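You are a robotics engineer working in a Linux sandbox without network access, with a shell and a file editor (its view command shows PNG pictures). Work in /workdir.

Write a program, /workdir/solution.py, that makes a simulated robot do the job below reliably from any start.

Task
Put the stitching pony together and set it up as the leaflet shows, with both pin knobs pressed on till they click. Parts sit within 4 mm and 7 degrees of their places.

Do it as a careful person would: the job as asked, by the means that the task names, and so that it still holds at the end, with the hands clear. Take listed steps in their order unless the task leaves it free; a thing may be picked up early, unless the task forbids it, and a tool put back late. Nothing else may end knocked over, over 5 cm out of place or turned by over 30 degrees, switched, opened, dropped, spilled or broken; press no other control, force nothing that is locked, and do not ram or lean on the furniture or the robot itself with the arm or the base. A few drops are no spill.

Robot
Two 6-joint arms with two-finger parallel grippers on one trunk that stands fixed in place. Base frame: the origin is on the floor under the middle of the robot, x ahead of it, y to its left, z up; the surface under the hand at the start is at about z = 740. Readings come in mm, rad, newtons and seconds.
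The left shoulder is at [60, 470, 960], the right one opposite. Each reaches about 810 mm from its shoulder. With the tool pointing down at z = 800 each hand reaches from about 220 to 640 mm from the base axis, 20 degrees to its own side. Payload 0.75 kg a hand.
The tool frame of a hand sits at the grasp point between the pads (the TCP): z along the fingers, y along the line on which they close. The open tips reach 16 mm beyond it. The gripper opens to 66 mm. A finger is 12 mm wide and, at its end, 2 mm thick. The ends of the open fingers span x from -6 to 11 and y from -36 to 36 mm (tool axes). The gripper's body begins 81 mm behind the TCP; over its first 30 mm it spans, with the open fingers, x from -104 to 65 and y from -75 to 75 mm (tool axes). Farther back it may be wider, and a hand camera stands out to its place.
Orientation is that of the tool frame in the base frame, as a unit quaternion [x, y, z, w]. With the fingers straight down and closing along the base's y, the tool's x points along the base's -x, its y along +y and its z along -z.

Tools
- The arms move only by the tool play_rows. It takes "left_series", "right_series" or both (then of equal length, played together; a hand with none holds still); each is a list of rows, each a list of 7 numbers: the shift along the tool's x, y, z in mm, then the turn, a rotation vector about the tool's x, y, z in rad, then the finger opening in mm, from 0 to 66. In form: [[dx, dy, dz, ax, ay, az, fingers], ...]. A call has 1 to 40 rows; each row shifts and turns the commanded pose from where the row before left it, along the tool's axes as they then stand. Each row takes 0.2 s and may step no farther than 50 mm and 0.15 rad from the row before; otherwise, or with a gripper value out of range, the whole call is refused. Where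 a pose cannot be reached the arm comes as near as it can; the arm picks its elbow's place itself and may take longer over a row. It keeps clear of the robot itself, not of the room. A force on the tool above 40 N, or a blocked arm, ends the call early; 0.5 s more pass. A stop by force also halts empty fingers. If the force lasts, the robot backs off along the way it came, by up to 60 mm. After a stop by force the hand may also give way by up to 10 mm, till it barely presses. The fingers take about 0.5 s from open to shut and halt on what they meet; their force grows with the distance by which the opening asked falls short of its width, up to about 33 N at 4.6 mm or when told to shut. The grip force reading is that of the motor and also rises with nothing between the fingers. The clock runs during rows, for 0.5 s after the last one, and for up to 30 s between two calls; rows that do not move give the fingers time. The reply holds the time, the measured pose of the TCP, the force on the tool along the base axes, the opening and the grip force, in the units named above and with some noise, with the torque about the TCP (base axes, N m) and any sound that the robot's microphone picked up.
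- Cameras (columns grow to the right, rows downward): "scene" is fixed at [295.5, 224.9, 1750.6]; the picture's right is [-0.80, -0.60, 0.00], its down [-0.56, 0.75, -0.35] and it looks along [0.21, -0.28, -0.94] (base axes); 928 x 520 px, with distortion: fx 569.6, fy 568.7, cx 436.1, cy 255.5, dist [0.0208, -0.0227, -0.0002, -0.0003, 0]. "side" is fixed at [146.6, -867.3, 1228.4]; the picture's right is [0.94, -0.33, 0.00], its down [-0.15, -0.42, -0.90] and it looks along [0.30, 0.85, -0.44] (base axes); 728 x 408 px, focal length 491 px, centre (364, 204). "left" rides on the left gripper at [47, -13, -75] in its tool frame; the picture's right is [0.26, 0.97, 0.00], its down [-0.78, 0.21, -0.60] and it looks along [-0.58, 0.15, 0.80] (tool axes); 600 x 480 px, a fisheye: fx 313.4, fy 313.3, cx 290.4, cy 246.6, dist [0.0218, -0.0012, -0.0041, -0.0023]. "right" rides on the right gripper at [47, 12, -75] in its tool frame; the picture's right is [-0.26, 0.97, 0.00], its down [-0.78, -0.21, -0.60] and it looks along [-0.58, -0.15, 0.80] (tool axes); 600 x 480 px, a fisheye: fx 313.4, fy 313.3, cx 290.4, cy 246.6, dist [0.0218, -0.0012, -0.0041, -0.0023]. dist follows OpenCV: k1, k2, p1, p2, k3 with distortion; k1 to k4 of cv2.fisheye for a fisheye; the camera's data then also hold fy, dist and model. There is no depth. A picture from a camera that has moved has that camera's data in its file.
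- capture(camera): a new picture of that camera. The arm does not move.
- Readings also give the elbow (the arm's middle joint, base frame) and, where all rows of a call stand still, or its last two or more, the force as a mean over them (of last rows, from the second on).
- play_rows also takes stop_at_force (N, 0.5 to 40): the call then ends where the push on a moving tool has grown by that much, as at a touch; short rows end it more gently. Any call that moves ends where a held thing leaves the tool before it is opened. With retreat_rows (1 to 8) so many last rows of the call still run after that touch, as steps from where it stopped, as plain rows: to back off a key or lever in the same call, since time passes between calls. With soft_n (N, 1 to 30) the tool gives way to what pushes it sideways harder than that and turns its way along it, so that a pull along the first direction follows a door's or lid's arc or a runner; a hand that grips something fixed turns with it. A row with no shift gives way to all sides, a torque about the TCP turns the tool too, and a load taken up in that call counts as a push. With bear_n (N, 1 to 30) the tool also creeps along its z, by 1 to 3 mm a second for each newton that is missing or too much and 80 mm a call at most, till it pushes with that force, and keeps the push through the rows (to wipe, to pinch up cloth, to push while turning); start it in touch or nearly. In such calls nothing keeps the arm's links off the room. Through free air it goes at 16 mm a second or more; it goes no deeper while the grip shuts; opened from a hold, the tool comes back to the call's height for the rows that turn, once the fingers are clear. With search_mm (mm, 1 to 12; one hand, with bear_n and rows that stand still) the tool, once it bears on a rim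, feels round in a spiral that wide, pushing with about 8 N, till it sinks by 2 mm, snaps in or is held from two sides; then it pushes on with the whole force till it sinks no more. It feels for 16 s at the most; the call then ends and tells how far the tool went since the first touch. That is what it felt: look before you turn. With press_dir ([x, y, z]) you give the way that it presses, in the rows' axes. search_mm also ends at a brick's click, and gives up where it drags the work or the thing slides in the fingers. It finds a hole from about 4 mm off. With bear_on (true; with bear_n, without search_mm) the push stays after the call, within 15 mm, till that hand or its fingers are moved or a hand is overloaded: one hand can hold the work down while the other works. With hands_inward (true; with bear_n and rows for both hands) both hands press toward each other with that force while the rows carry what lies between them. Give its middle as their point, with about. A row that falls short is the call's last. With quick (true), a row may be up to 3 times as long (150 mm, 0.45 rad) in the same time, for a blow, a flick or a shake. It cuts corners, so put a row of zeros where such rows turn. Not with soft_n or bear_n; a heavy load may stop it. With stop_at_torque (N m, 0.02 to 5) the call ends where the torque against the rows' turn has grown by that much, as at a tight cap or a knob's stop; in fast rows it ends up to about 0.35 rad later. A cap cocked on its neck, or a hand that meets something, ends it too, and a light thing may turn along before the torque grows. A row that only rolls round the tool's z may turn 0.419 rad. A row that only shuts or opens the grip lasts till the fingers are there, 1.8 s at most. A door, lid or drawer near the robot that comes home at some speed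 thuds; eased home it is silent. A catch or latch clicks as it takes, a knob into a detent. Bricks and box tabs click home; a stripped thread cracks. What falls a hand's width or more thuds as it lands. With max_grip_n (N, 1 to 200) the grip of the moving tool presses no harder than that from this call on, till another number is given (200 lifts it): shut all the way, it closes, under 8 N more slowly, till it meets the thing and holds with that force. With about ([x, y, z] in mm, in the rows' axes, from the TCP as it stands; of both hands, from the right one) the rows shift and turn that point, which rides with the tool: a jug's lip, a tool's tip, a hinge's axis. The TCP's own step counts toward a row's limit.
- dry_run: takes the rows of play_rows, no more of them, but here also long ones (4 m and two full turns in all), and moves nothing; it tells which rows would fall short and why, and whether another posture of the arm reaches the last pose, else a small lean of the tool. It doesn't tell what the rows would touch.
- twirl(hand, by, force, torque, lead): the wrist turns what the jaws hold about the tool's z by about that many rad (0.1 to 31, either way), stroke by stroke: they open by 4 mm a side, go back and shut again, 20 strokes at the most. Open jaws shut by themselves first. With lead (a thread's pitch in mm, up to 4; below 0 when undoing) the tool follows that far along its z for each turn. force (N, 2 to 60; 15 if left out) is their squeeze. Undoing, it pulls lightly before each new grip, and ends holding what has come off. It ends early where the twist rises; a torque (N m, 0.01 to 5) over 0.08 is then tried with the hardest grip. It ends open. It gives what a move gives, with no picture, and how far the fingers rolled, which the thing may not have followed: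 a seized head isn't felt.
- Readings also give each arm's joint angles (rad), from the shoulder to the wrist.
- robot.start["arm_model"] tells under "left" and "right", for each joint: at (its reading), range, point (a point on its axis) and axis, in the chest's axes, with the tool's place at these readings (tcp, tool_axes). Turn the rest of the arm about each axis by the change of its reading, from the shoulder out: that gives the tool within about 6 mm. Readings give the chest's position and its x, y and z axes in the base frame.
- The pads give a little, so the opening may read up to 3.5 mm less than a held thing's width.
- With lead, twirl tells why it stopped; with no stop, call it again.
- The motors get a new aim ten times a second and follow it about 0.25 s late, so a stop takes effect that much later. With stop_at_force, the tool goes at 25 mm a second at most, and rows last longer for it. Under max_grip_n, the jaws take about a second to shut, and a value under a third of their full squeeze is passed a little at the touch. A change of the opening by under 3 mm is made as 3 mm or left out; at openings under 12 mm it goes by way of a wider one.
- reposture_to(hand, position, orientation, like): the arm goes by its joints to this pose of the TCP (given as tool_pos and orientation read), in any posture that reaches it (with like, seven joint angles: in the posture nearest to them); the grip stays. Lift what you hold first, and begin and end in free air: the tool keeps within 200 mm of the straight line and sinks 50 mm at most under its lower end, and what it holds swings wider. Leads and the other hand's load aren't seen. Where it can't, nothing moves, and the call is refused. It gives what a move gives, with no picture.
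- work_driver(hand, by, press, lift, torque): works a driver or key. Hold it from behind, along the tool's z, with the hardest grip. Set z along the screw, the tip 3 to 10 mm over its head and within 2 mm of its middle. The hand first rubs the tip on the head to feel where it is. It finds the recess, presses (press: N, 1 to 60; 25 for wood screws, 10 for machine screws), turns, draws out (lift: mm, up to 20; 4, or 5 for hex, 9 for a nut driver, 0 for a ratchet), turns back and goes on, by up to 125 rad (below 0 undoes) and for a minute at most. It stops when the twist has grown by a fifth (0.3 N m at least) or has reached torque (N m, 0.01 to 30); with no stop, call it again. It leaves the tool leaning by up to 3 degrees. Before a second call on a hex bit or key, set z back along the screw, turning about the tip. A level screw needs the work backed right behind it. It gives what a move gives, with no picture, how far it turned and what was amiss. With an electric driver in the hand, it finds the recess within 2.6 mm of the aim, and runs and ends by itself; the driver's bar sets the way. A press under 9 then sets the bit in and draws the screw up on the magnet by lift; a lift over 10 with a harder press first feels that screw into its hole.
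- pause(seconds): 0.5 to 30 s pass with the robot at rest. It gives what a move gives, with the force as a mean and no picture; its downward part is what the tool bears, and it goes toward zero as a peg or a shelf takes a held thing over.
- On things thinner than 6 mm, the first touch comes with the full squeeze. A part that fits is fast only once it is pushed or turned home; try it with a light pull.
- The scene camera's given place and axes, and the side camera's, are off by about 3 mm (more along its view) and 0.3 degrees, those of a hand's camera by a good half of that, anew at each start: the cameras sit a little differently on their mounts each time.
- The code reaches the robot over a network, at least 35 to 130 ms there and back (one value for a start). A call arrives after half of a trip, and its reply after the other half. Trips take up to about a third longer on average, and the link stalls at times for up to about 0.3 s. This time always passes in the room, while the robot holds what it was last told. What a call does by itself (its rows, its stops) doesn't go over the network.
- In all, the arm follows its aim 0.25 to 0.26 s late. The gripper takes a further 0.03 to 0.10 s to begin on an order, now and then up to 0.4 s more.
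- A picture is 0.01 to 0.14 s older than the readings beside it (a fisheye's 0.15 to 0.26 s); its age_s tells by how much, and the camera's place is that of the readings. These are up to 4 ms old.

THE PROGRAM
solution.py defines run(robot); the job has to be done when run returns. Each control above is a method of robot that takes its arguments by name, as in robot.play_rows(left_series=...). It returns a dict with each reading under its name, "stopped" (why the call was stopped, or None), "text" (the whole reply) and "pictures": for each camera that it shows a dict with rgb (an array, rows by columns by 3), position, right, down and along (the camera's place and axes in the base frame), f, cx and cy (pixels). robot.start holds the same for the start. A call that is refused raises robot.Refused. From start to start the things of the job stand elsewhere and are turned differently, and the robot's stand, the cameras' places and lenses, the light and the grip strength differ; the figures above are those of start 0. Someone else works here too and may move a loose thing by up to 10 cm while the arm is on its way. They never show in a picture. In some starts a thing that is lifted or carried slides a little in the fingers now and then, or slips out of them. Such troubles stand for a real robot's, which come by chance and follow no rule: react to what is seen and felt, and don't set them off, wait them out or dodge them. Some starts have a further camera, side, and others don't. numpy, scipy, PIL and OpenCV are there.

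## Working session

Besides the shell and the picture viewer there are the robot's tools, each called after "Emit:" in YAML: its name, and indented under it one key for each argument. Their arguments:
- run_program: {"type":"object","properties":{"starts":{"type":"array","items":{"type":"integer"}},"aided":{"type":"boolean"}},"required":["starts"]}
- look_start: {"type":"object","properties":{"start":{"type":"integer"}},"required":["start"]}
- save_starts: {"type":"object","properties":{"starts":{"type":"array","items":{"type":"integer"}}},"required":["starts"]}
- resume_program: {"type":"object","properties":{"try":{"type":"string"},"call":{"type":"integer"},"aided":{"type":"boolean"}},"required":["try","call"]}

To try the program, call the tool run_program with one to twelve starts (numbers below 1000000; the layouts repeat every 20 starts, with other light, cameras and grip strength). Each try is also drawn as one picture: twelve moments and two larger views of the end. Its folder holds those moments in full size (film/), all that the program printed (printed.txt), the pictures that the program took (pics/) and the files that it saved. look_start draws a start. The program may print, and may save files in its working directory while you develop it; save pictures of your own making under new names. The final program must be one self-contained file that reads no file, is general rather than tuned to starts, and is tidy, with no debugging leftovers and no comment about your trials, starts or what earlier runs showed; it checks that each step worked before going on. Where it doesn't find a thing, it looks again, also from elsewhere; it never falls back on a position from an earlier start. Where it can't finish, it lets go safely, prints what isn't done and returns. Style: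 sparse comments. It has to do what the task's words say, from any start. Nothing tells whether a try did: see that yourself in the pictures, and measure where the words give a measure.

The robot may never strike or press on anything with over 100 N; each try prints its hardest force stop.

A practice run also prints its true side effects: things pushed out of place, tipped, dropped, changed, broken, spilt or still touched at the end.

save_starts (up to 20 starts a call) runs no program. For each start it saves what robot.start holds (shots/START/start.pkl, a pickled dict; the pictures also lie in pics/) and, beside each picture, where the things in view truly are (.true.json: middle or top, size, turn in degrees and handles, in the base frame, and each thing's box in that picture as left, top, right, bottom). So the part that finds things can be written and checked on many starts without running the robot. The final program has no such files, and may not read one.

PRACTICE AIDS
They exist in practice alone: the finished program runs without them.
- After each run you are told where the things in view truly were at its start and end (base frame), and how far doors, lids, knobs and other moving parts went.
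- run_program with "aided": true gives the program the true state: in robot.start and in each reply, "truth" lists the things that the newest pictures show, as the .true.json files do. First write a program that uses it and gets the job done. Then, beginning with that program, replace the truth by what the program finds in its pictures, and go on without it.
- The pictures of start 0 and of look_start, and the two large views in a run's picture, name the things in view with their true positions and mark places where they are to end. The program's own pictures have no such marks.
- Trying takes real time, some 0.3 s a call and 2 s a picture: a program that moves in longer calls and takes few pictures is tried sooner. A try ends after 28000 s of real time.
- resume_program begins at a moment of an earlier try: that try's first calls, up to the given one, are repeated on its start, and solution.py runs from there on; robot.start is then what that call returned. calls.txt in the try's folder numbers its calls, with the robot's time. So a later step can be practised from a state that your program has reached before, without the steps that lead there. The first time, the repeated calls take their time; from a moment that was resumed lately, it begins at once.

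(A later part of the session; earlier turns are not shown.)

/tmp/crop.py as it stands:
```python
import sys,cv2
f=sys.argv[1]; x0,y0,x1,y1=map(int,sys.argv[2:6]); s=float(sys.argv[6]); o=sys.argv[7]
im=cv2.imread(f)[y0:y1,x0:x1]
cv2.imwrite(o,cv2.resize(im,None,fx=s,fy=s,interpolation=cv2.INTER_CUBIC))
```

View /workdir/v/m0.png

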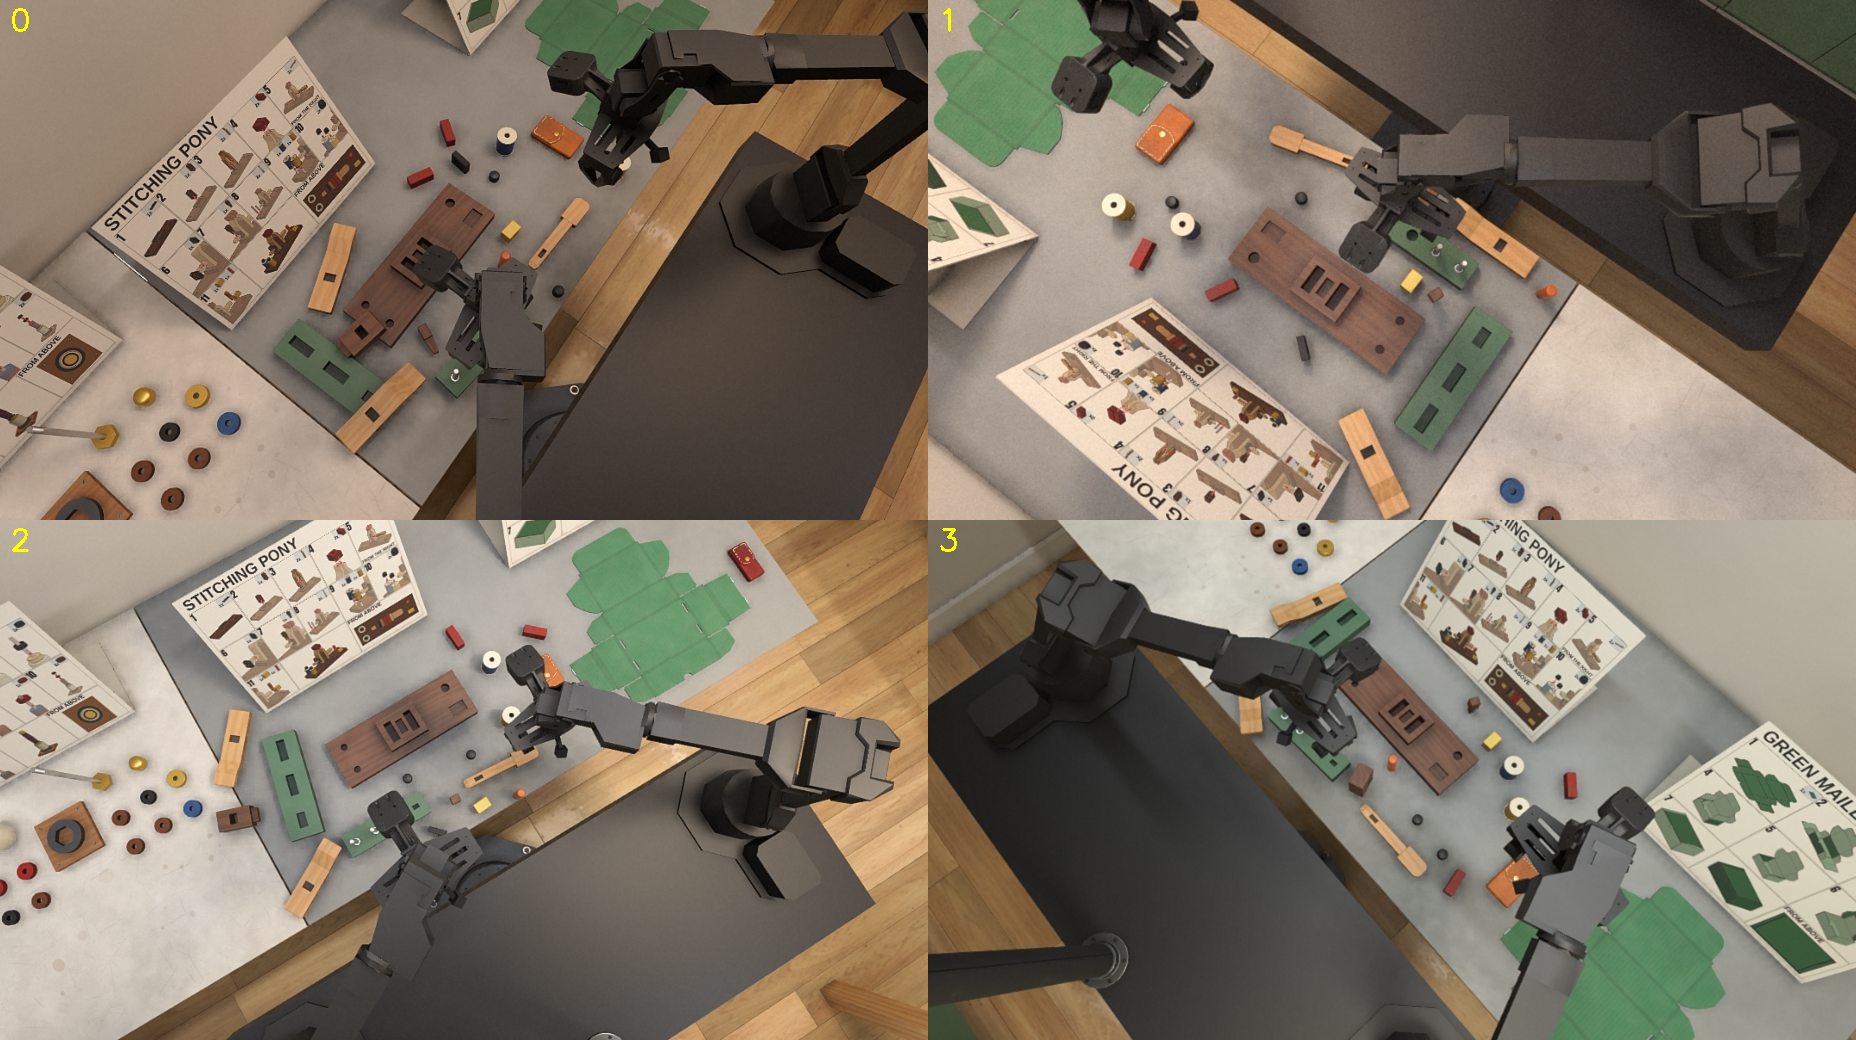

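View /workdir/v/m1.png

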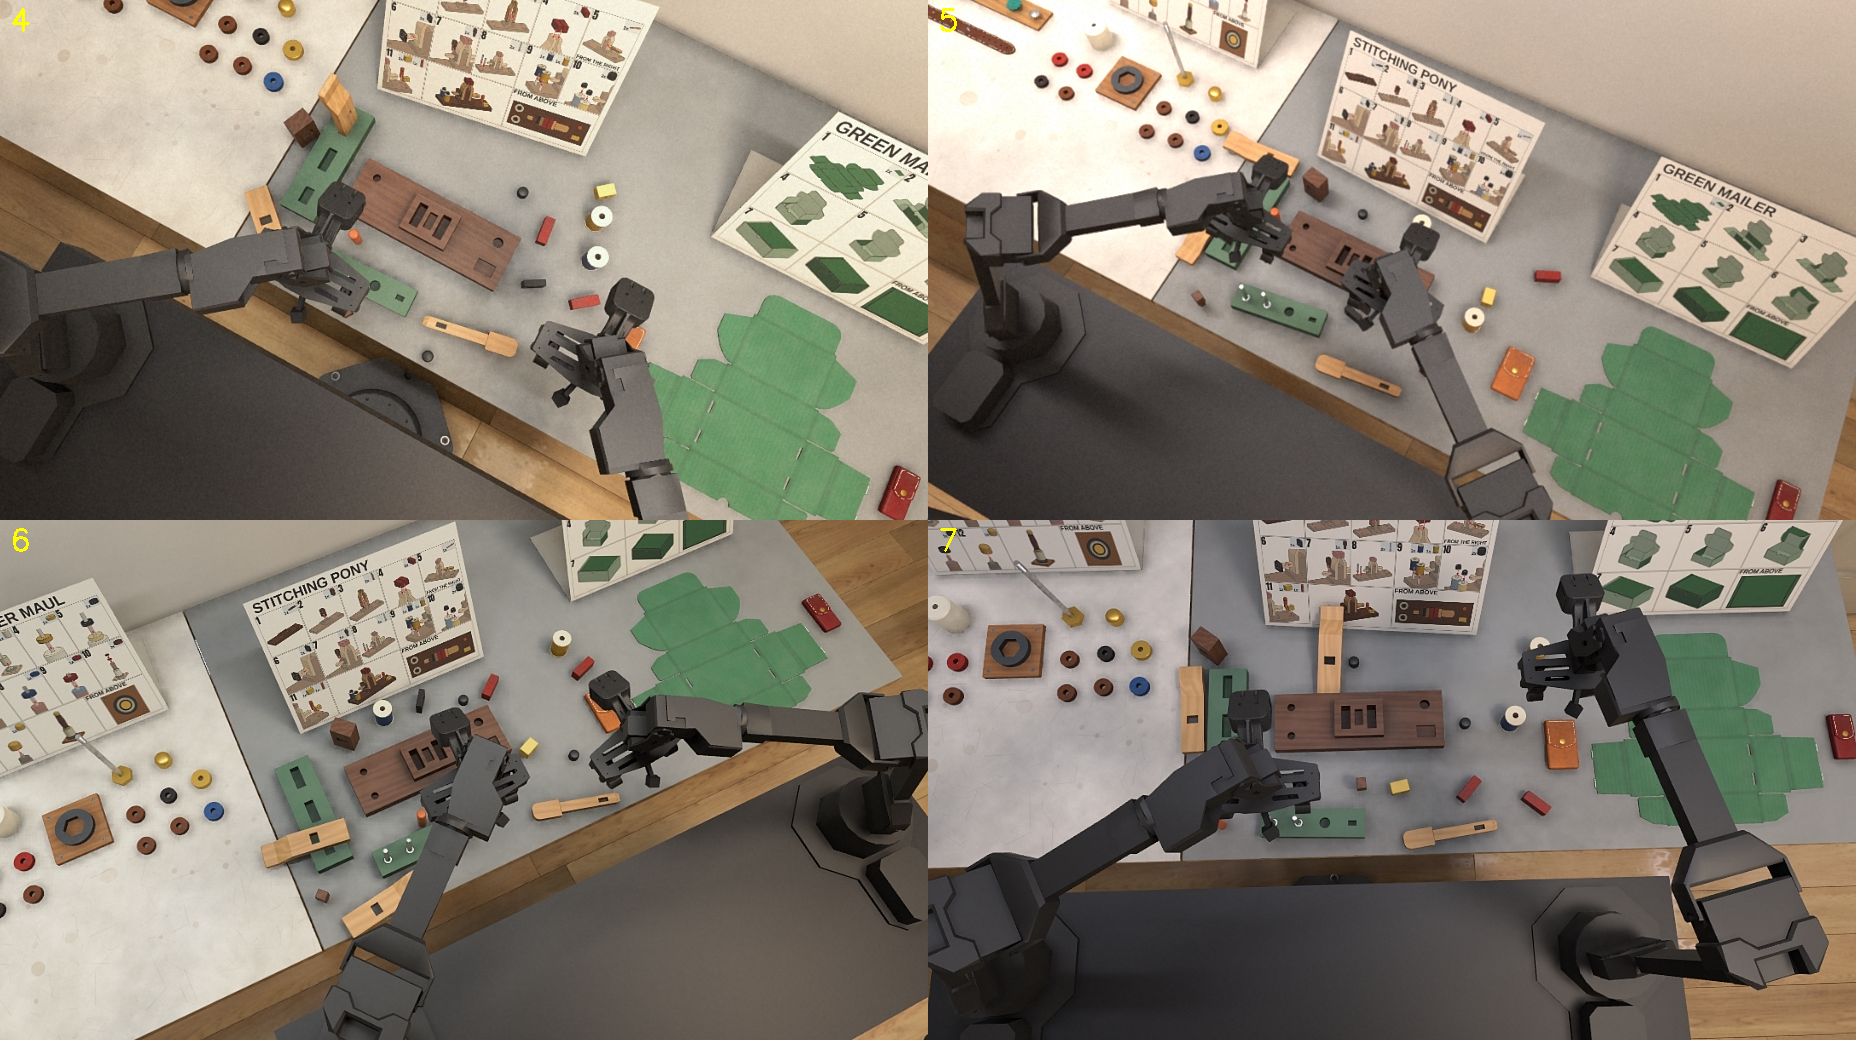

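View /workdir/v/m2.png

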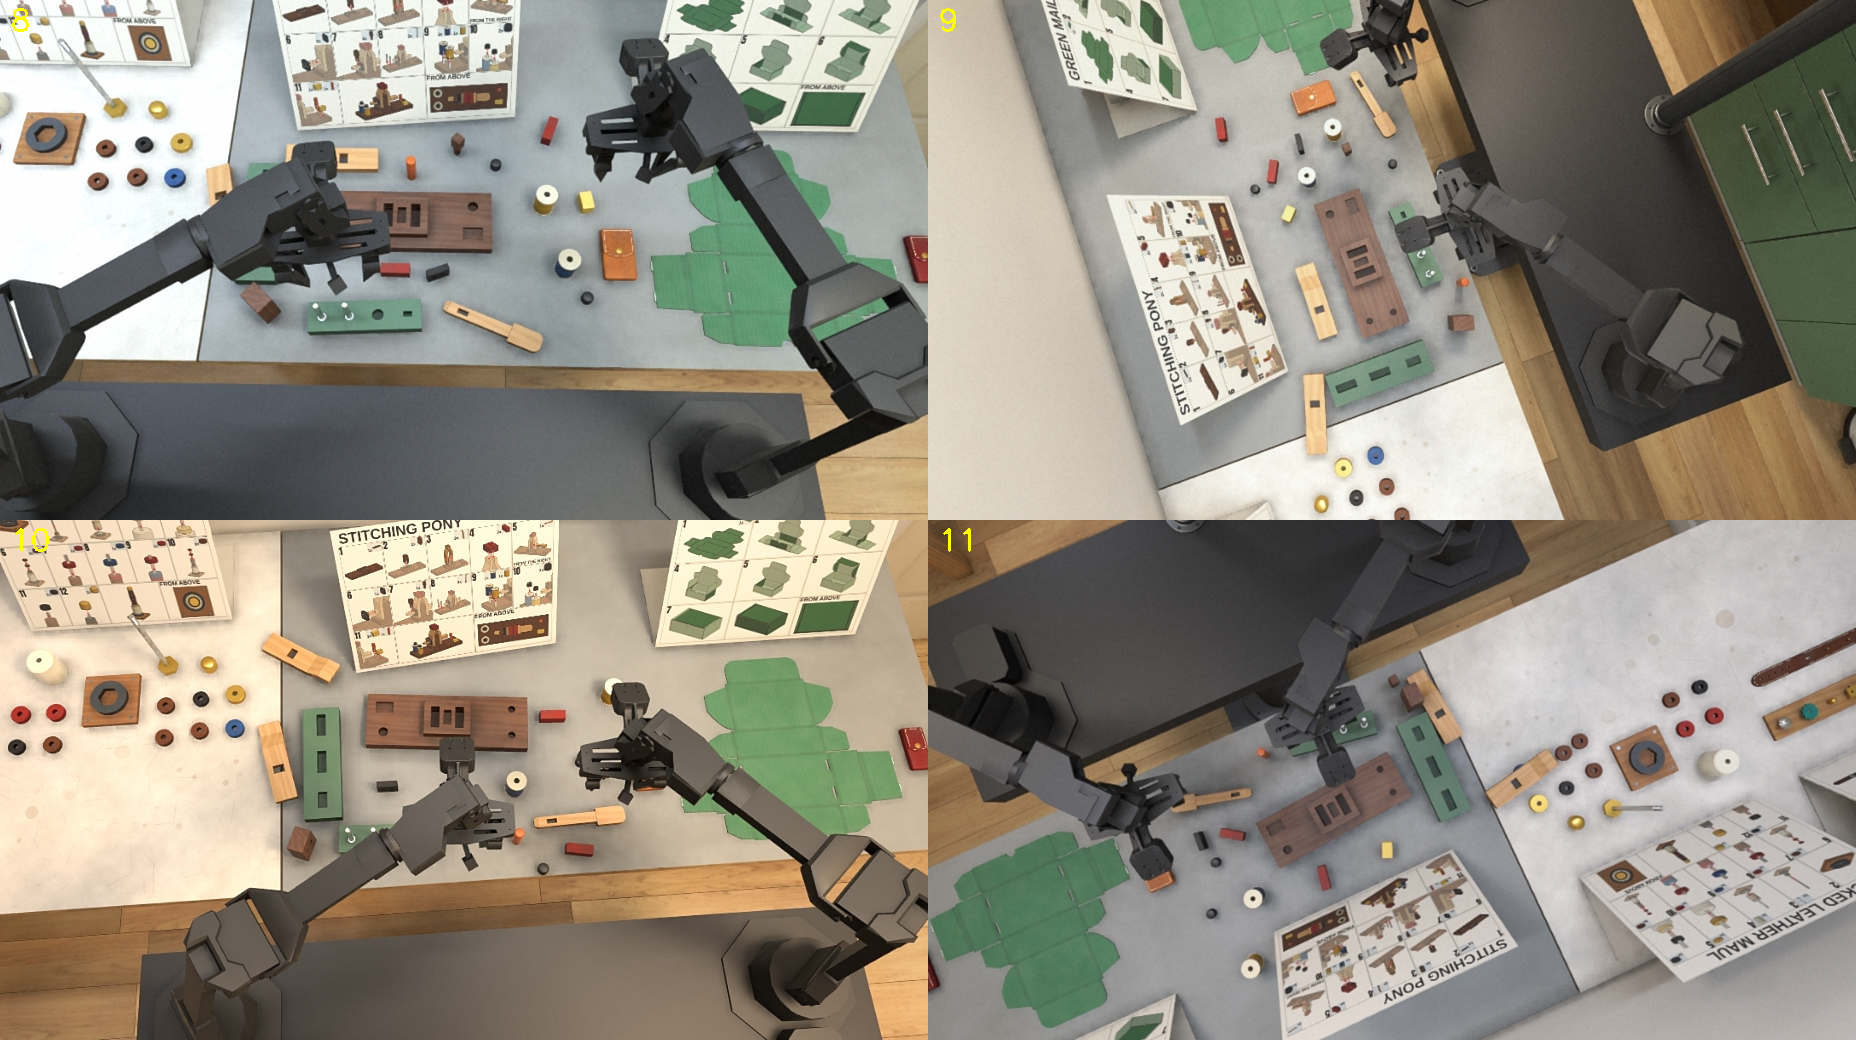

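View /workdir/v/m3.png

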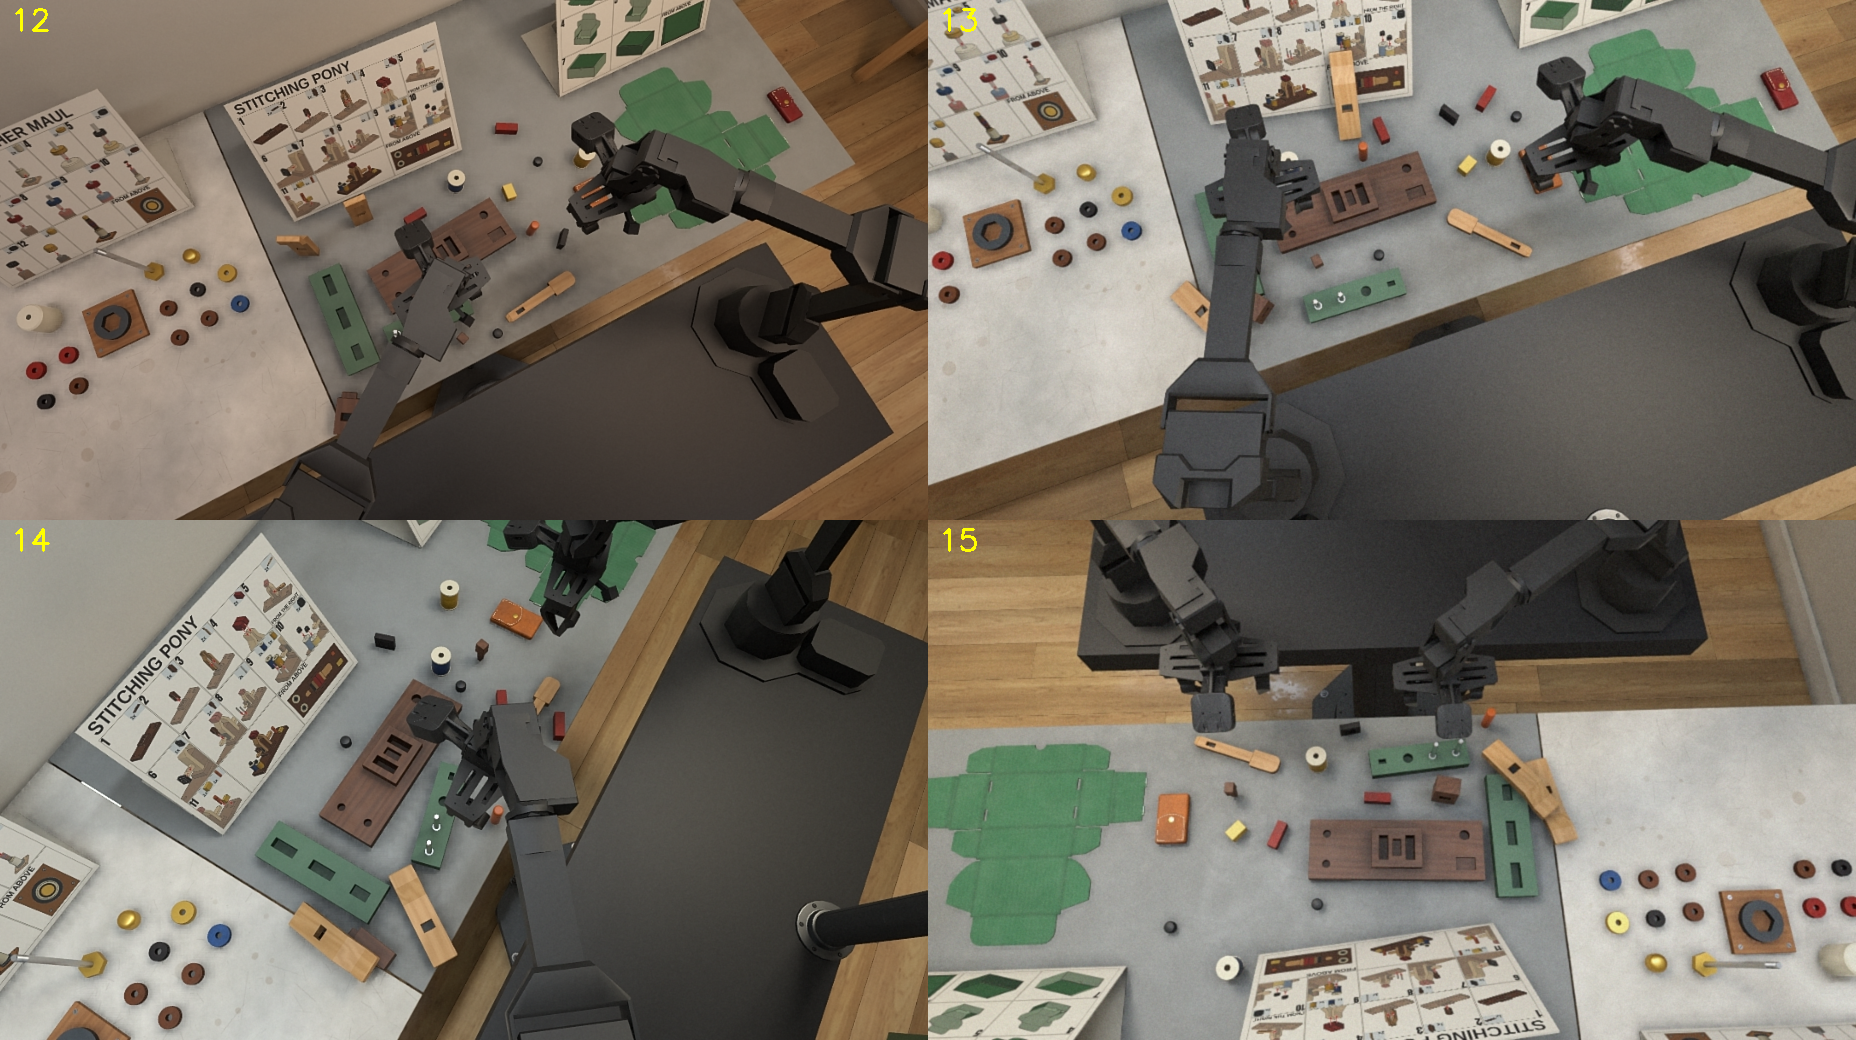

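View /workdir/v/m4.png

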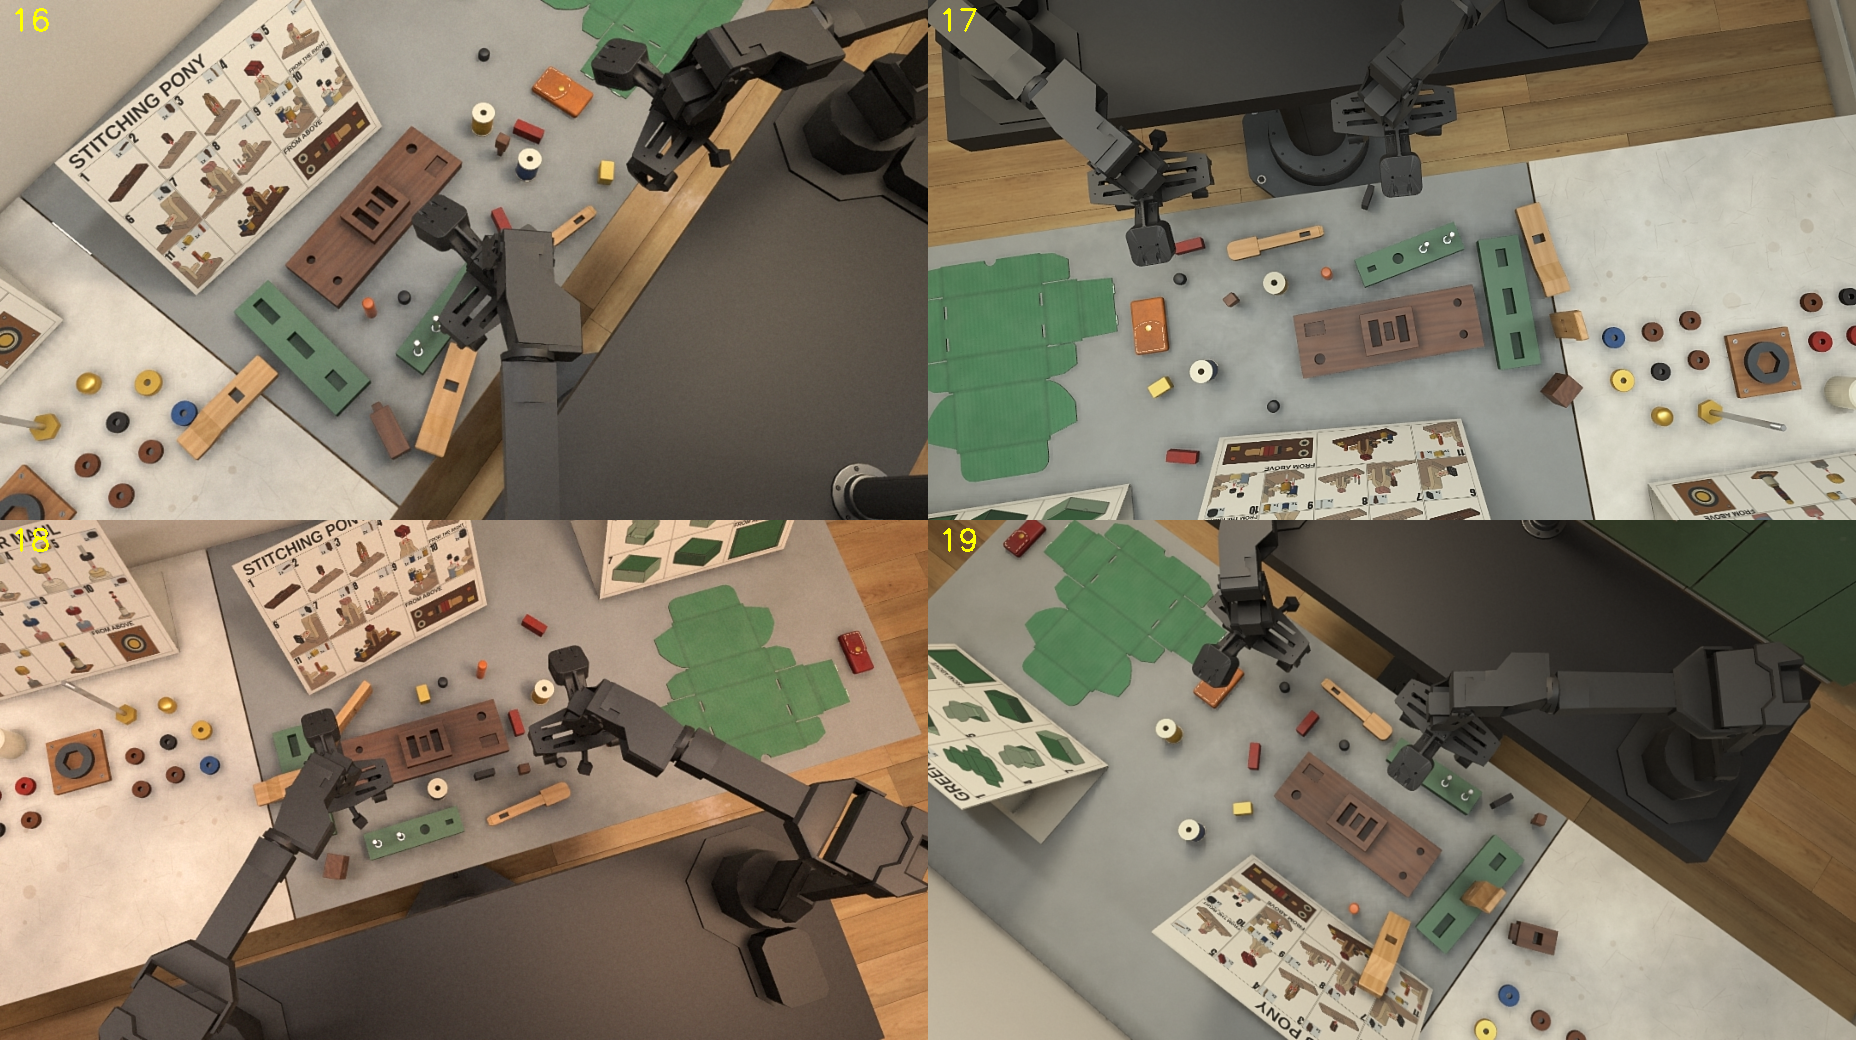

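```bash
cd /workdir; for n in "beeswax" "draw bar" "jaw cove" "washer" "needle" "knob" "reel pin" "thread" "wedge"; do echo "$n: $(grep "$n" /tmp/all.txt | sed -E 's/^ *[a-z ]+ +\[([^]]*)\] \[[^]]*\] ([-0-9]+) ([0-9]+).*/(\1|\2|\3)/; s/ //g' | tr '\n' ' ')"; done
```

```text
beeswax: (437,-196,752|84|0) (392,111,752|177|0) (311,-55,752|-86|0) (595,-152,752|1|0) (724,-178,752|130|0) (549,-271,752|-171|0) (471,-39,752|114|0) (354,-167,752|102|0) (529,-327,752|-172|0) (623,-89,752|47|0) (394,15,752|-36|0) (601,91,752|-23|0) (531,-211,752|-7|0) (481,-39,752|-60|0) (424,-66,752|-59|0) (509,-306,752|-46|0) (333,-239,752|-60|0) (638,-318,752|-66|0) (592,-22,752|0|0) (599,-123,752|133|0) 
draw bar: (362,-249,747|-92|0) (301,-147,747|-75|0) (362,-133,747|-94|0) (308,-166,747|-90|0) (370,-80,747|-79|0) (282,-112,747|96|0) (324,-66,747|75|0) (267,-258,747|99|0) (297,-153,747|-112|0) (357,-268,747|101|0) (384,-183,747|-88|0) (345,-210,747|-105|0) (289,-156,747|-83|0) (336,-31,747|44|0) (353,-151,747|-92|0) (352,-312,747|70|0) (335,-89,747|75|0) (412,-89,747|-85|0) (315,-159,747|-83|0) (305,-74,747|86|0) 
jaw cove: (645,-184,751|-26|0) (663,-300,751|-126|0) (615,-276,751|101|0) (586,-133,751|-119|0) (582,-357,751|-42|0) (662,-198,751|93|0) (341,-306,751|-76|0) (648,-322,751|136|0) (520,-235,751|39|0) (604,-114,751|-84|0) (648,-361,751|24|0) (370,-228,751|70|0) (583,-228,751|21|0) (628,-32,751|-140|0) (347,-297,751|48|0) (317,-419,751|-40|0) (392,14,751|-1|0) (681,-269,751|-110|0) (704,-326,751|169|0) (625,-194,751|153|0) (599,-156,751|-3|0) (323,-174,751|170|0) (599,-56,751|-100|0) (435,-197,751|-35|0) (674,-282,751|151|0) (575,6,751|-174|0) (609,98,751|-87|0) (605,-128,751|39|0) (414,-138,751|32|0) (299,-151,751|-154|0) (519,-229,751|66|0) (453,-40,751|175|0) (417,-58,751|-120|0) (482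,-225,751|101|0) (399,-243,751|7|0) (760,-293,751|167|0) (481,-187,751|-90|0) (672,-286,751|130|0) (389,-131,751|-91|0) (505,-172,751|-56|0) 
washer: (600,-257,757|-99|0) (583,32,757|-40|0) (312,55,757|134|0) (401,60,757|155|0) (505,-138,757|-150|0) (389,-45,757|166|0) (659,114,757|-125|0) (365,54,757|117|0) (387,-60,757|21|0) (546,-232,757|-7|0) (472,180,757|-1|0) (420,-262,757|-93|0) (381,-263,757|-134|0) (594,-42,757|121|0) (681,-142,757|106|0) (311,-89,757|9|0) (491,-22,757|96|0) (358,87,757|-117|0) (397,-92,757|-1|0) (285,264,757|65|0) 
needle: (411,-133,771|128|0) (282,298,771|-78|0) (292,-132,771|-150|0) (408,-55,771|162|0) (426,185,771|-162|0) (499,197,771|90|0) (423,221,771|-144|0) (294,164,771|-128|0) (584,-8,771|163|0) (311,189,771|169|0) (351,-59,771|120|0) (306,-64,771|89|0) (429,-210,771|122|0) (570,150,771|-10|0) (317,70,771|-4|0) (302,182,771|-159|0) (496,188,771|-4|0) (486,-5,771|-88|0) (603,-148,771|68|0) (617,160,771|17|0) 
knob: (300,-152,749|-7|0) (517,-294,749|77|0) (443,53,749|149|0) (362,-252,749|179|0) (300,-31,749|-28|0) (601,44,749|40|0) (419,-115,749|165|0) (608,-88,749|-133|0) (607,-165,749|135|0) (677,-170,749|-49|0) (500,-201,749|-76|0) (475,-254,749|-100|0) (262,-36,749|-109|0) (550,-174,749|43|0) (632,79,749|-128|0) (647,-156,749|-9|0) (469,137,749|-141|0) (455,-267,749|-173|0) (607,-68,749|66|0) (379,-47,749|37|0) 
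reel pin: (358,89,785|-97|0) (353,44,785|-97|0) (330,162,785|-90|0) (330,116,785|-90|0) (380,212,785|-90|0) (380,166,785|-90|0) (314,169,785|-87|0) (316,123,785|-87|0) (362,206,785|-88|0) (364,160,785|-88|0) (320,164,785|-82|0) (326,119,785|-82|0) (380,312,785|-90|0) (380,266,785|-90|0) (294,66,785|-92|0) (292,20,785|-92|0) (303,133,785|-87|0) (306,87,785|-87|0) (373,146,785|-87|0) (375,100,785|-87|0) (372,252,785|-93|0) (370,207,785|-93|0) (335,157,785|-99|0) (327,112,785|-99|0) (356,155,785|-92|0) (354,109,785|-92|0) (309,329,785|-92|0) (307,283,785|-92|0) (388,184,785|-76|0) (399,139,785|-76|0) (368,115,785|-84|0) (373,69,785|-84|0) (396,194,785|-89|0) (396,148,785|-89|0) (456,215,785|-77|0) (466,170,785|-77|0) (323,145,785|-89|0) (324,99,785|-89|0) (322,203,785|-88|0) (323,157,785|-88|0) 
thread: (345,-428,764|180|0) (553,-346,764|63|0) (576,-351,764|-3|0) (536,-242,764|95|0) (442,-204,764|96|0) (568,-231,764|-111|0) (527,-284,764|-12|0) (579,-219,764|62|0) (667,-188,764|-91|0) (597,-214,764|128|0) (486,-264,764|33|0) (622,-83,764|-170|0) (649,-208,764|157|0) (662,196,764|-106|0) (612,-443,764|-175|0) (477,-385,764|174|0) (526,-251,764|-174|0) (403,-283,764|-154|0) (464,-233,764|81|0) (554,-150,764|78|0) (638,-279,764|-158|0) (456,-66,764|-113|0) (702,-263,764|121|0) (575,-202,764|-148|0) (527,-403,764|27|0) (604,-112,764|177|0) (482,-102,764|-77|0) (592,296,764|83|0) (622,-298,764|-172|0) (559,-153,764|-54|0) (377,-154,764|-19|0) (751,-304,764|157|0) (554,-189,764|90|0) (443,-166,764|-32|0) (490,-96,764|-168|0) (621,-237,764|145|0) (524,-253,764|116|0) (392,6,764|98|0) (567,-331,764|-11|0) (689,-170,764|-66|0) 
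wedge: (435,63,750|66|90) (392,155,768|68|0) (350,-10,768|-4|0) (614,-73,768|65|0) (302,132,768|146|0) (270,240,768|-23|0) (363,449,768|-44|0) (357,-97,768|-85|0) (634,-93,768|-40|0) (450,-178,768|-176|0) (467,-244,768|-51|0) (279,252,768|97|0) (286,39,768|-70|0) (386,304,768|-81|0) (500,-211,768|77|0) (436,-314,768|-94|0) (498,-166,768|-82|0) (508,-174,768|32|0) (382,-166,768|175|0) (278,338,768|106|0) 
```

```bash
cd /workdir; cat > /tmp/t.py <<'E'
import pickle,numpy as np,cv2
d=pickle.load(open('shots/0/start.pkl','rb'))
def ray(p,u,v):
    K=np.array([[p['f'],0,p['cx']],[0,p.get('fy',p['f']),p['cy']],[0,0,1]])
    x=cv2.undistortPoints(np.array([[[u,v]]],float),K,np.array(p.get('dist',[0,0,0,0,0]),float))[0,0]
    r=p['right']*x[0]+p['down']*x[1]+p['along']; return p['position'],r/np.linalg.norm(r)
def tri(a,b):
    A=np.zeros((3,3));B=np.zeros(3)
    for o,r in(a,b):
        M=np.eye(3)-np.outer(r,r);A+=M;B+=M@o
    return np.linalg.solve(A,B)
S=d['pictures']['scene'];D=d['pictures']['side']
for a,b in[((232,329),(428,160)),((375,163),(525,229)),((91,228),(483,60)),((287,36),(609,95))]:
    print(tri(ray(S,*a),ray(D,*b)).round())
E
python3 /tmp/t.py; which gcc g++ cc clang; python3 -c "import numba" ; python3 -c "import mujoco"; python3 -c "import torch"; python3 -c "import matplotlib; print(matplotlib.__version__)"; pip list 2>/dev/null; lscpu | head -20; df -h /workdir
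```

```text
[730. 260. 744.]
[ 739. -158.  745.]
[ 878.  265. 1002.]
[ 886. -155. 1004.]
Filesystem      Size  Used Avail Use% Mounted on
/dev/vda        252G  1.5G   80G   2% /which: no gcc in (/usr/local/sbin:/usr/local/bin:/usr/sbin:/usr/bin:/sbin:/bin)
which: no g++ in (/usr/local/sbin:/usr/local/bin:/usr/sbin:/usr/bin:/sbin:/bin)
which: no cc in (/usr/local/sbin:/usr/local/bin:/usr/sbin:/usr/bin:/sbin:/bin)
which: no clang in (/usr/local/sbin:/usr/local/bin:/usr/sbin:/usr/bin:/sbin:/bin)
Traceback (most recent call last):
  File "<string>", line 1, in <module>
    import numba
ModuleNotFoundError: No module named 'numba'
Traceback (most recent call last):
  File "<string>", line 1, in <module>
    import torch
ModuleNotFoundError: No module named 'torch'
Traceback (most recent call last):
  File "<string>", line 1, in <module>
    import matplotlib; print(matplotlib.__version__)
    ^^^^^^^^^^^^^^^^^
ModuleNotFoundError: No module named 'matplotlib'
bash: lscpu: command not found
```

```bash
cd /workdir; cat > solution.py <<'E'
import os, sys, time, pickle
import numpy as np
from scipy.spatial.transform import Rotation as Rot

DOWN = np.diag([-1., 1., -1.])
def RZ(d): return Rot.from_euler('z', d, degrees=True).as_matrix()
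def RY(d): return Rot.from_euler('y', d, degrees=True).as_matrix()

def run(robot):
    print(os.getcwd(), os.path.exists('/workdir/v'), sys.version, os.cpu_count())
    print([a for a in dir(robot) if not a.startswith('_')])
    cmd = {h: (np.array(robot.start[h + '_tool_pos']), Rot.from_quat(robot.start[h + '_orientation']).as_matrix()) for h in ('left', 'right')}
    def go(h, p, R, g=66):
        p0, R0 = cmd[h]
        p = np.array(p, float)
        rv = Rot.from_matrix(R0.T @ R).as_rotvec()
        n = int(max(1, np.ceil(np.linalg.norm(p - p0) / 35), np.ceil(np.linalg.norm(rv) / 0.12)))
        rows = []
        Rc = R0
        for i in range(n):
            rows.append([*(Rc.T @ (p - p0) / n), *(rv / n), g])
            Rc = Rc @ Rot.from_rotvec(rv / n).as_matrix()
        rows = [[float(x) for x in r] for r in rows]
        t = time.time()
        print('DRY', robot.dry_run(**{h + '_series': rows})['text'])
        t1 = time.time()
        r = robot.play_rows(**{h + '_series': rows})
        cmd[h] = (p, R)
        Rm = Rot.from_quat(r[h + '_orientation']).as_matrix()
        print(h, 'err', (np.array(r[h + '_tool_pos']) - p).round(1), Rot.from_matrix(Rm @ R.T).as_rotvec(degrees=True).round(1), 'F', r[h + '_contact_force'], r['stopped'], list(r.get('pictures', {})), 'real', round(t1 - t, 2), round(time.time() - t1, 2), 't', r['t'])
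        return r
    def cap(c):
        t = time.time()
        r = robot.capture(camera=c)
        print('cap', c, round(time.time() - t, 2), r['t'], list(r))
        return r
    r = go('right', [400, -350, 1066], DOWN)
    print(r['text'])
    go('left', [560, 130, 1000], DOWN)
    for y in (200, 110, 20):
        for x, z in ((740, 950), (700, 880)):
            go('left', [x, y, z], RY(-20) @ DOWN)
            cap('left')
    go('left', [500, 130, 1000], DOWN)
    go('left', [300, 450, 1050], DOWN)
    go('right', [560, -150, 1000], DOWN)
    for y in (-120, -50):
        for x, z in ((740, 950), (700, 880), (680, 830)):
            go('right', [x, y, z], RY(-20) @ DOWN)
            cap('right')
    go('right', [500, -130, 1000], DOWN)
    go('right', [300, -450, 1050], DOWN)
    cap('scene'); cap('side')
E
```

```text
(no output)
```

Emit:
run_program:
  starts: [0]

```text
start 0: the program crashed; ended at 4 s after 7 calls; force stops 0; side effects: none; picture: runs/003_start0/film.png
truly, at the start (base frame, mm): stitching pony base middle [535.0, -45.0, 761.0], turned -90.0 degrees; spacer block middle [531.0, 134.0, 777.0], turned -90.0 degrees; pony jaw middle [659.0, 63.0, 754.0], turned 113.0 degrees; leather jaw cover middle [645.0, -184.0, 751.0], turned -26.0 degrees; pony jaw middle [428.0, 203.0, 768.0], turned 91.0 degrees; leather jaw cover middle [663.0, -300.0, 751.0], turned -126.0 degrees; draw bar middle [362.0, -249.0, 747.0], turned -92.0 degrees; leather washer middle [600.0, -257.0, 757.0], turned -99.0 degrees; wedge middle [435.0, 63.0, 750.0], turned 66.0 degrees; reel pin middle [358.0, 89.0, 785.0], turned -97.0 degrees; thread reel middle [345.0, -428.0, 764.0], turned 180.0 degrees; reel pin middle [353.0, 44.0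, 785.0], turned -97.0 degrees; thread reel middle [553.0, -346.0, 764.0], turned 63.0 degrees; needle case middle [411.0, -133.0, 771.0], turned 128.0 degrees; beeswax block middle [437.0, -196.0, 752.0], turned 84.0 degrees; pin knob middle [300.0, -152.0, 749.0], turned -7.0 degrees
truly, at the end (base frame, mm): stitching pony base middle [535.0, -45.0, 761.0], turned -90.0 degrees; spacer block middle [531.0, 134.0, 777.0], turned -90.0 degrees; pony jaw middle [659.0, 63.0, 754.0], turned 113.0 degrees; leather jaw cover middle [645.0, -184.0, 751.0], turned -26.0 degrees; pony jaw middle [428.0, 203.0, 768.0], turned 91.0 degrees; leather jaw cover middle [663.0, -300.0, 751.0], turned -126.0 degrees; draw bar middle [362.0, -249.0, 747.0], turned -92.0 degrees; leather washer middle [600.0, -257.0, 757.0], turned -99.0 degrees; wedge middle [435.0, 63.0, 750.0], turned 66.0 degrees; reel pin middle [358.0, 89.0, 785.0], turned -97.0 degrees; thread reel middle [345.0, -428.0, 764.0], turned 180.0 degrees; reel pin middle [353.0, 44.0, 785.0], turned -97.0 degrees; thread reel middle [553.0, -346.0, 764.0], turned 63.0 degrees; needle case middle [411.0, -133.0, 771.0], turned 128.0 degrees; beeswax block middle [437.0, -196.0, 752.0], turned 84.0 degrees; pin knob middle [300.0, -152.0, 749.0], turned -7.0 degrees
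/workdir/runs/003_start0 True 3.13.15 (main, Aug  5 2026, 12:25:43) [GCC 15.3.0] 2
['Refused', 'start']
DRY every row is in reach
right err [ 0.4  1.5 -3.9] [-0.2  0.9 -0.3] F [5.6, 1.9, 2.9] None [] real 0.12 0.88 t 1.5
t: 1.5
left_tool_pos: [349.9, 35.4, 957.2]
left_orientation: [0.003, 1.0, 0.007, -0.004]
left_contact_force: [1.8, -2.5, 1.5]
left_wrist_torque: [0.1, 0.09, -0.02]
left_gripper_width: 65.9
left_grasp_force: 0.1
left_joint angles: [0.983, 0.635, 0.0, 0.967, 0.0, 1.557, 0.977]
left_elbow: [185.2, 282.0, 1166.1]
right_tool_pos: [400.4, -348.5, 1062.1]
right_orientation: [0.003, 1.0, -0.002, -0.008]
right_contact_force: [5.6, 1.9, 2.9]
right_wrist_torque: [-0.05, 0.17, -0.02]
right_gripper_width: 65.9
right_grasp_force: 0.1
right_joint angles: [0.342, 0.016, 0.0, 1.545, 0.003, 1.597, 0.346]
right_elbow: [121.1, -447.9, 1258.9]
right joints allow a turn about the tool's z of: [2.618, -3.316]
chest position: [-0.1, -0.1, 959.7]
chest axes: [[1.0, 0.0, 0.0], [0.0, 1.0, 0.0], [0.0, 0.0, 1.0]]
DRY left hand would fall short: row 5, 6, 7 (row 5: the arm is stretched; short by 25.0 mm and 0.0 rad; no clear posture reaches the last pose from here; it does with the tool turned by [-0.367, -0.367, 0.0] rad about the base axes)
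left err [-80.  -33.9 -11.3] [-0.3 -0.2  0.5] F [-1.1, 0.6, 0.0] None [] real 0.12 1.02 t 3.1
DRY left hand would fall short: row 1, 2, 4, 5, 6 (row 1: the arm is stretched; short by 12.0 mm and 0.017 rad; no clear posture reaches the last pose from here; it does with the tool turned by [0.0, -0.524, 0.0] rad about the base axes)
left err [-242.6  -95.2   30. ] [-0.4 18.3  0.2] F [-2.4, 2.8, 0.1] None [] real 0.16 0.56 t 3.9
Traceback (most recent call last):
  File "solution.py", line 43, in run
    cap('left')
    ~~~^^^^^^^^
  File "solution.py", line 35, in cap
    print('cap', c, round(time.time() - t, 2), r['t'], list(r))
                                               ~^^^^^
KeyError: 't'
```

```bash
cd /workdir; mkdir -p dev
cat > dev/kin.py <<'E'
import numpy as np
from scipy.spatial.transform import Rotation as Rot
DOWN = np.diag([-1., 1., -1.])
def RX(d): return Rot.from_euler('x', d, degrees=True).as_matrix()
def RY(d): return Rot.from_euler('y', d, degrees=True).as_matrix()
def RZ(d): return Rot.from_euler('z', d, degrees=True).as_matrix()
SH = {'left': np.array([60., 470, 960]), 'right': np.array([60., -470, 960])}
def tilted(h, p, tilt, roll=0):
    d = np.array(p, float) - SH[h]
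    return RZ(np.degrees(np.arctan2(d[1], d[0]))) @ RY(-tilt) @ DOWN @ RZ(roll)
class Mover:
    def __init__(s, robot):
        s.robot = robot
        s.cmd = {h: (np.array(robot.start[h + '_tool_pos']), Rot.from_quat(robot.start[h + '_orientation']).as_matrix()) for h in ('left', 'right')}
    def rows(s, h, p, R, g, v=35):
        p0, R0 = s.cmd[h]
        p = np.array(p, float)
        rv = Rot.from_matrix(R0.T @ R).as_rotvec()
        n = int(max(1, np.ceil(np.linalg.norm(p - p0) / v), np.ceil(np.linalg.norm(rv) / 0.12)))
        rows = []
        Rc = R0
        for i in range(n):
            rows.append([float(x) for x in [*(Rc.T @ (p - p0) / n), *(rv / n), g]])
            Rc = Rc @ Rot.from_rotvec(rv / n).as_matrix()
        return rows
    def go(s, h, p, R, g=66, v=35, **kw):
        rows = s.rows(h, p, R, g, v)
        p = np.array(p, float)
        r = s.robot.play_rows(**{h + '_series': rows}, **kw)
        s.cmd[h] = (p, R)
        Rm = Rot.from_quat(r[h + '_orientation']).as_matrix()
        print(h, p.round(), 'err', (np.array(r[h + '_tool_pos']) - p).round(1), Rot.from_matrix(Rm @ R.T).as_rotvec(degrees=True).round(1), 'F', r[h + '_contact_force'], r['stopped'], 'q', r[h + '_joint angles'])
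        return r
E
cat > solution.py <<'E'
import sys, time, pickle
sys.path.insert(0, '/workdir/dev')
from kin import *
def run(robot):
    M = Mover(robot)
    def at(h, az, rad, z, tilt, roll=0):
        p = SH[h] + [rad*np.cos(np.radians(az)), rad*np.sin(np.radians(az)), 0]; p[2] = z
        return M.go(h, p, tilted(h, p, tilt, roll))
    def cap(c):
        t = time.time(); r = robot.capture(camera=c); print('cap', c, round(time.time() - t, 2), list(r))
    M.go('right', [300, -470, 1050], DOWN)
    at('left', -40, 500, 1000, 20)
    for az in (-25, -33, -42):
        for rad, z, tilt in ((670, 920, 35), (650, 860, 25)):
            at('left', az, rad + (-az-25)*1.5, z, tilt + (-az-25)*0.5, -az*0.9)
            cap('left')
    at('left', -40, 500, 1000, 20)
    M.go('left', [300, 470, 1050], DOWN)
    at('right', 40, 500, 1000, 20)
    for az in (28, 35, 42):
        for rad, z, tilt in ((670, 920, 35), (650, 860, 25)):
            at('right', az, rad+ (az-25)*1.5, z, tilt+ (az-25)*0.5, -az*0.9)
            cap('right')
    at('right', 40, 500, 1000, 20)
    r = M.go('right', [300, -470, 1050], DOWN)
    cap('scene'); cap('side')
E
python3 - <<'E'
import sys; sys.path.insert(0,'/workdir/dev')
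from kin import *
print(tilted('left',[600,200,900],0,26.5).round(2), tilted('left',[600,200,900],0,-26.5).round(2))
E
sed -i 's/, -az\*0.9)/, az*0.9)/' solution.py; grep -n "0.9" solution.py
```

```text
[[-0.6  0.8  0. ]
 [ 0.8  0.6  0. ]
 [ 0.   0.  -1. ]] [[-1.  0.  0.]
 [ 0.  1.  0.]
 [ 0.  0. -1.]]
15:            at('left', az, rad + (-az-25)*1.5, z, tilt + (-az-25)*0.5, az*0.9)
22:            at('right', az, rad+ (az-25)*1.5, z, tilt+ (az-25)*0.5, az*0.9)
```

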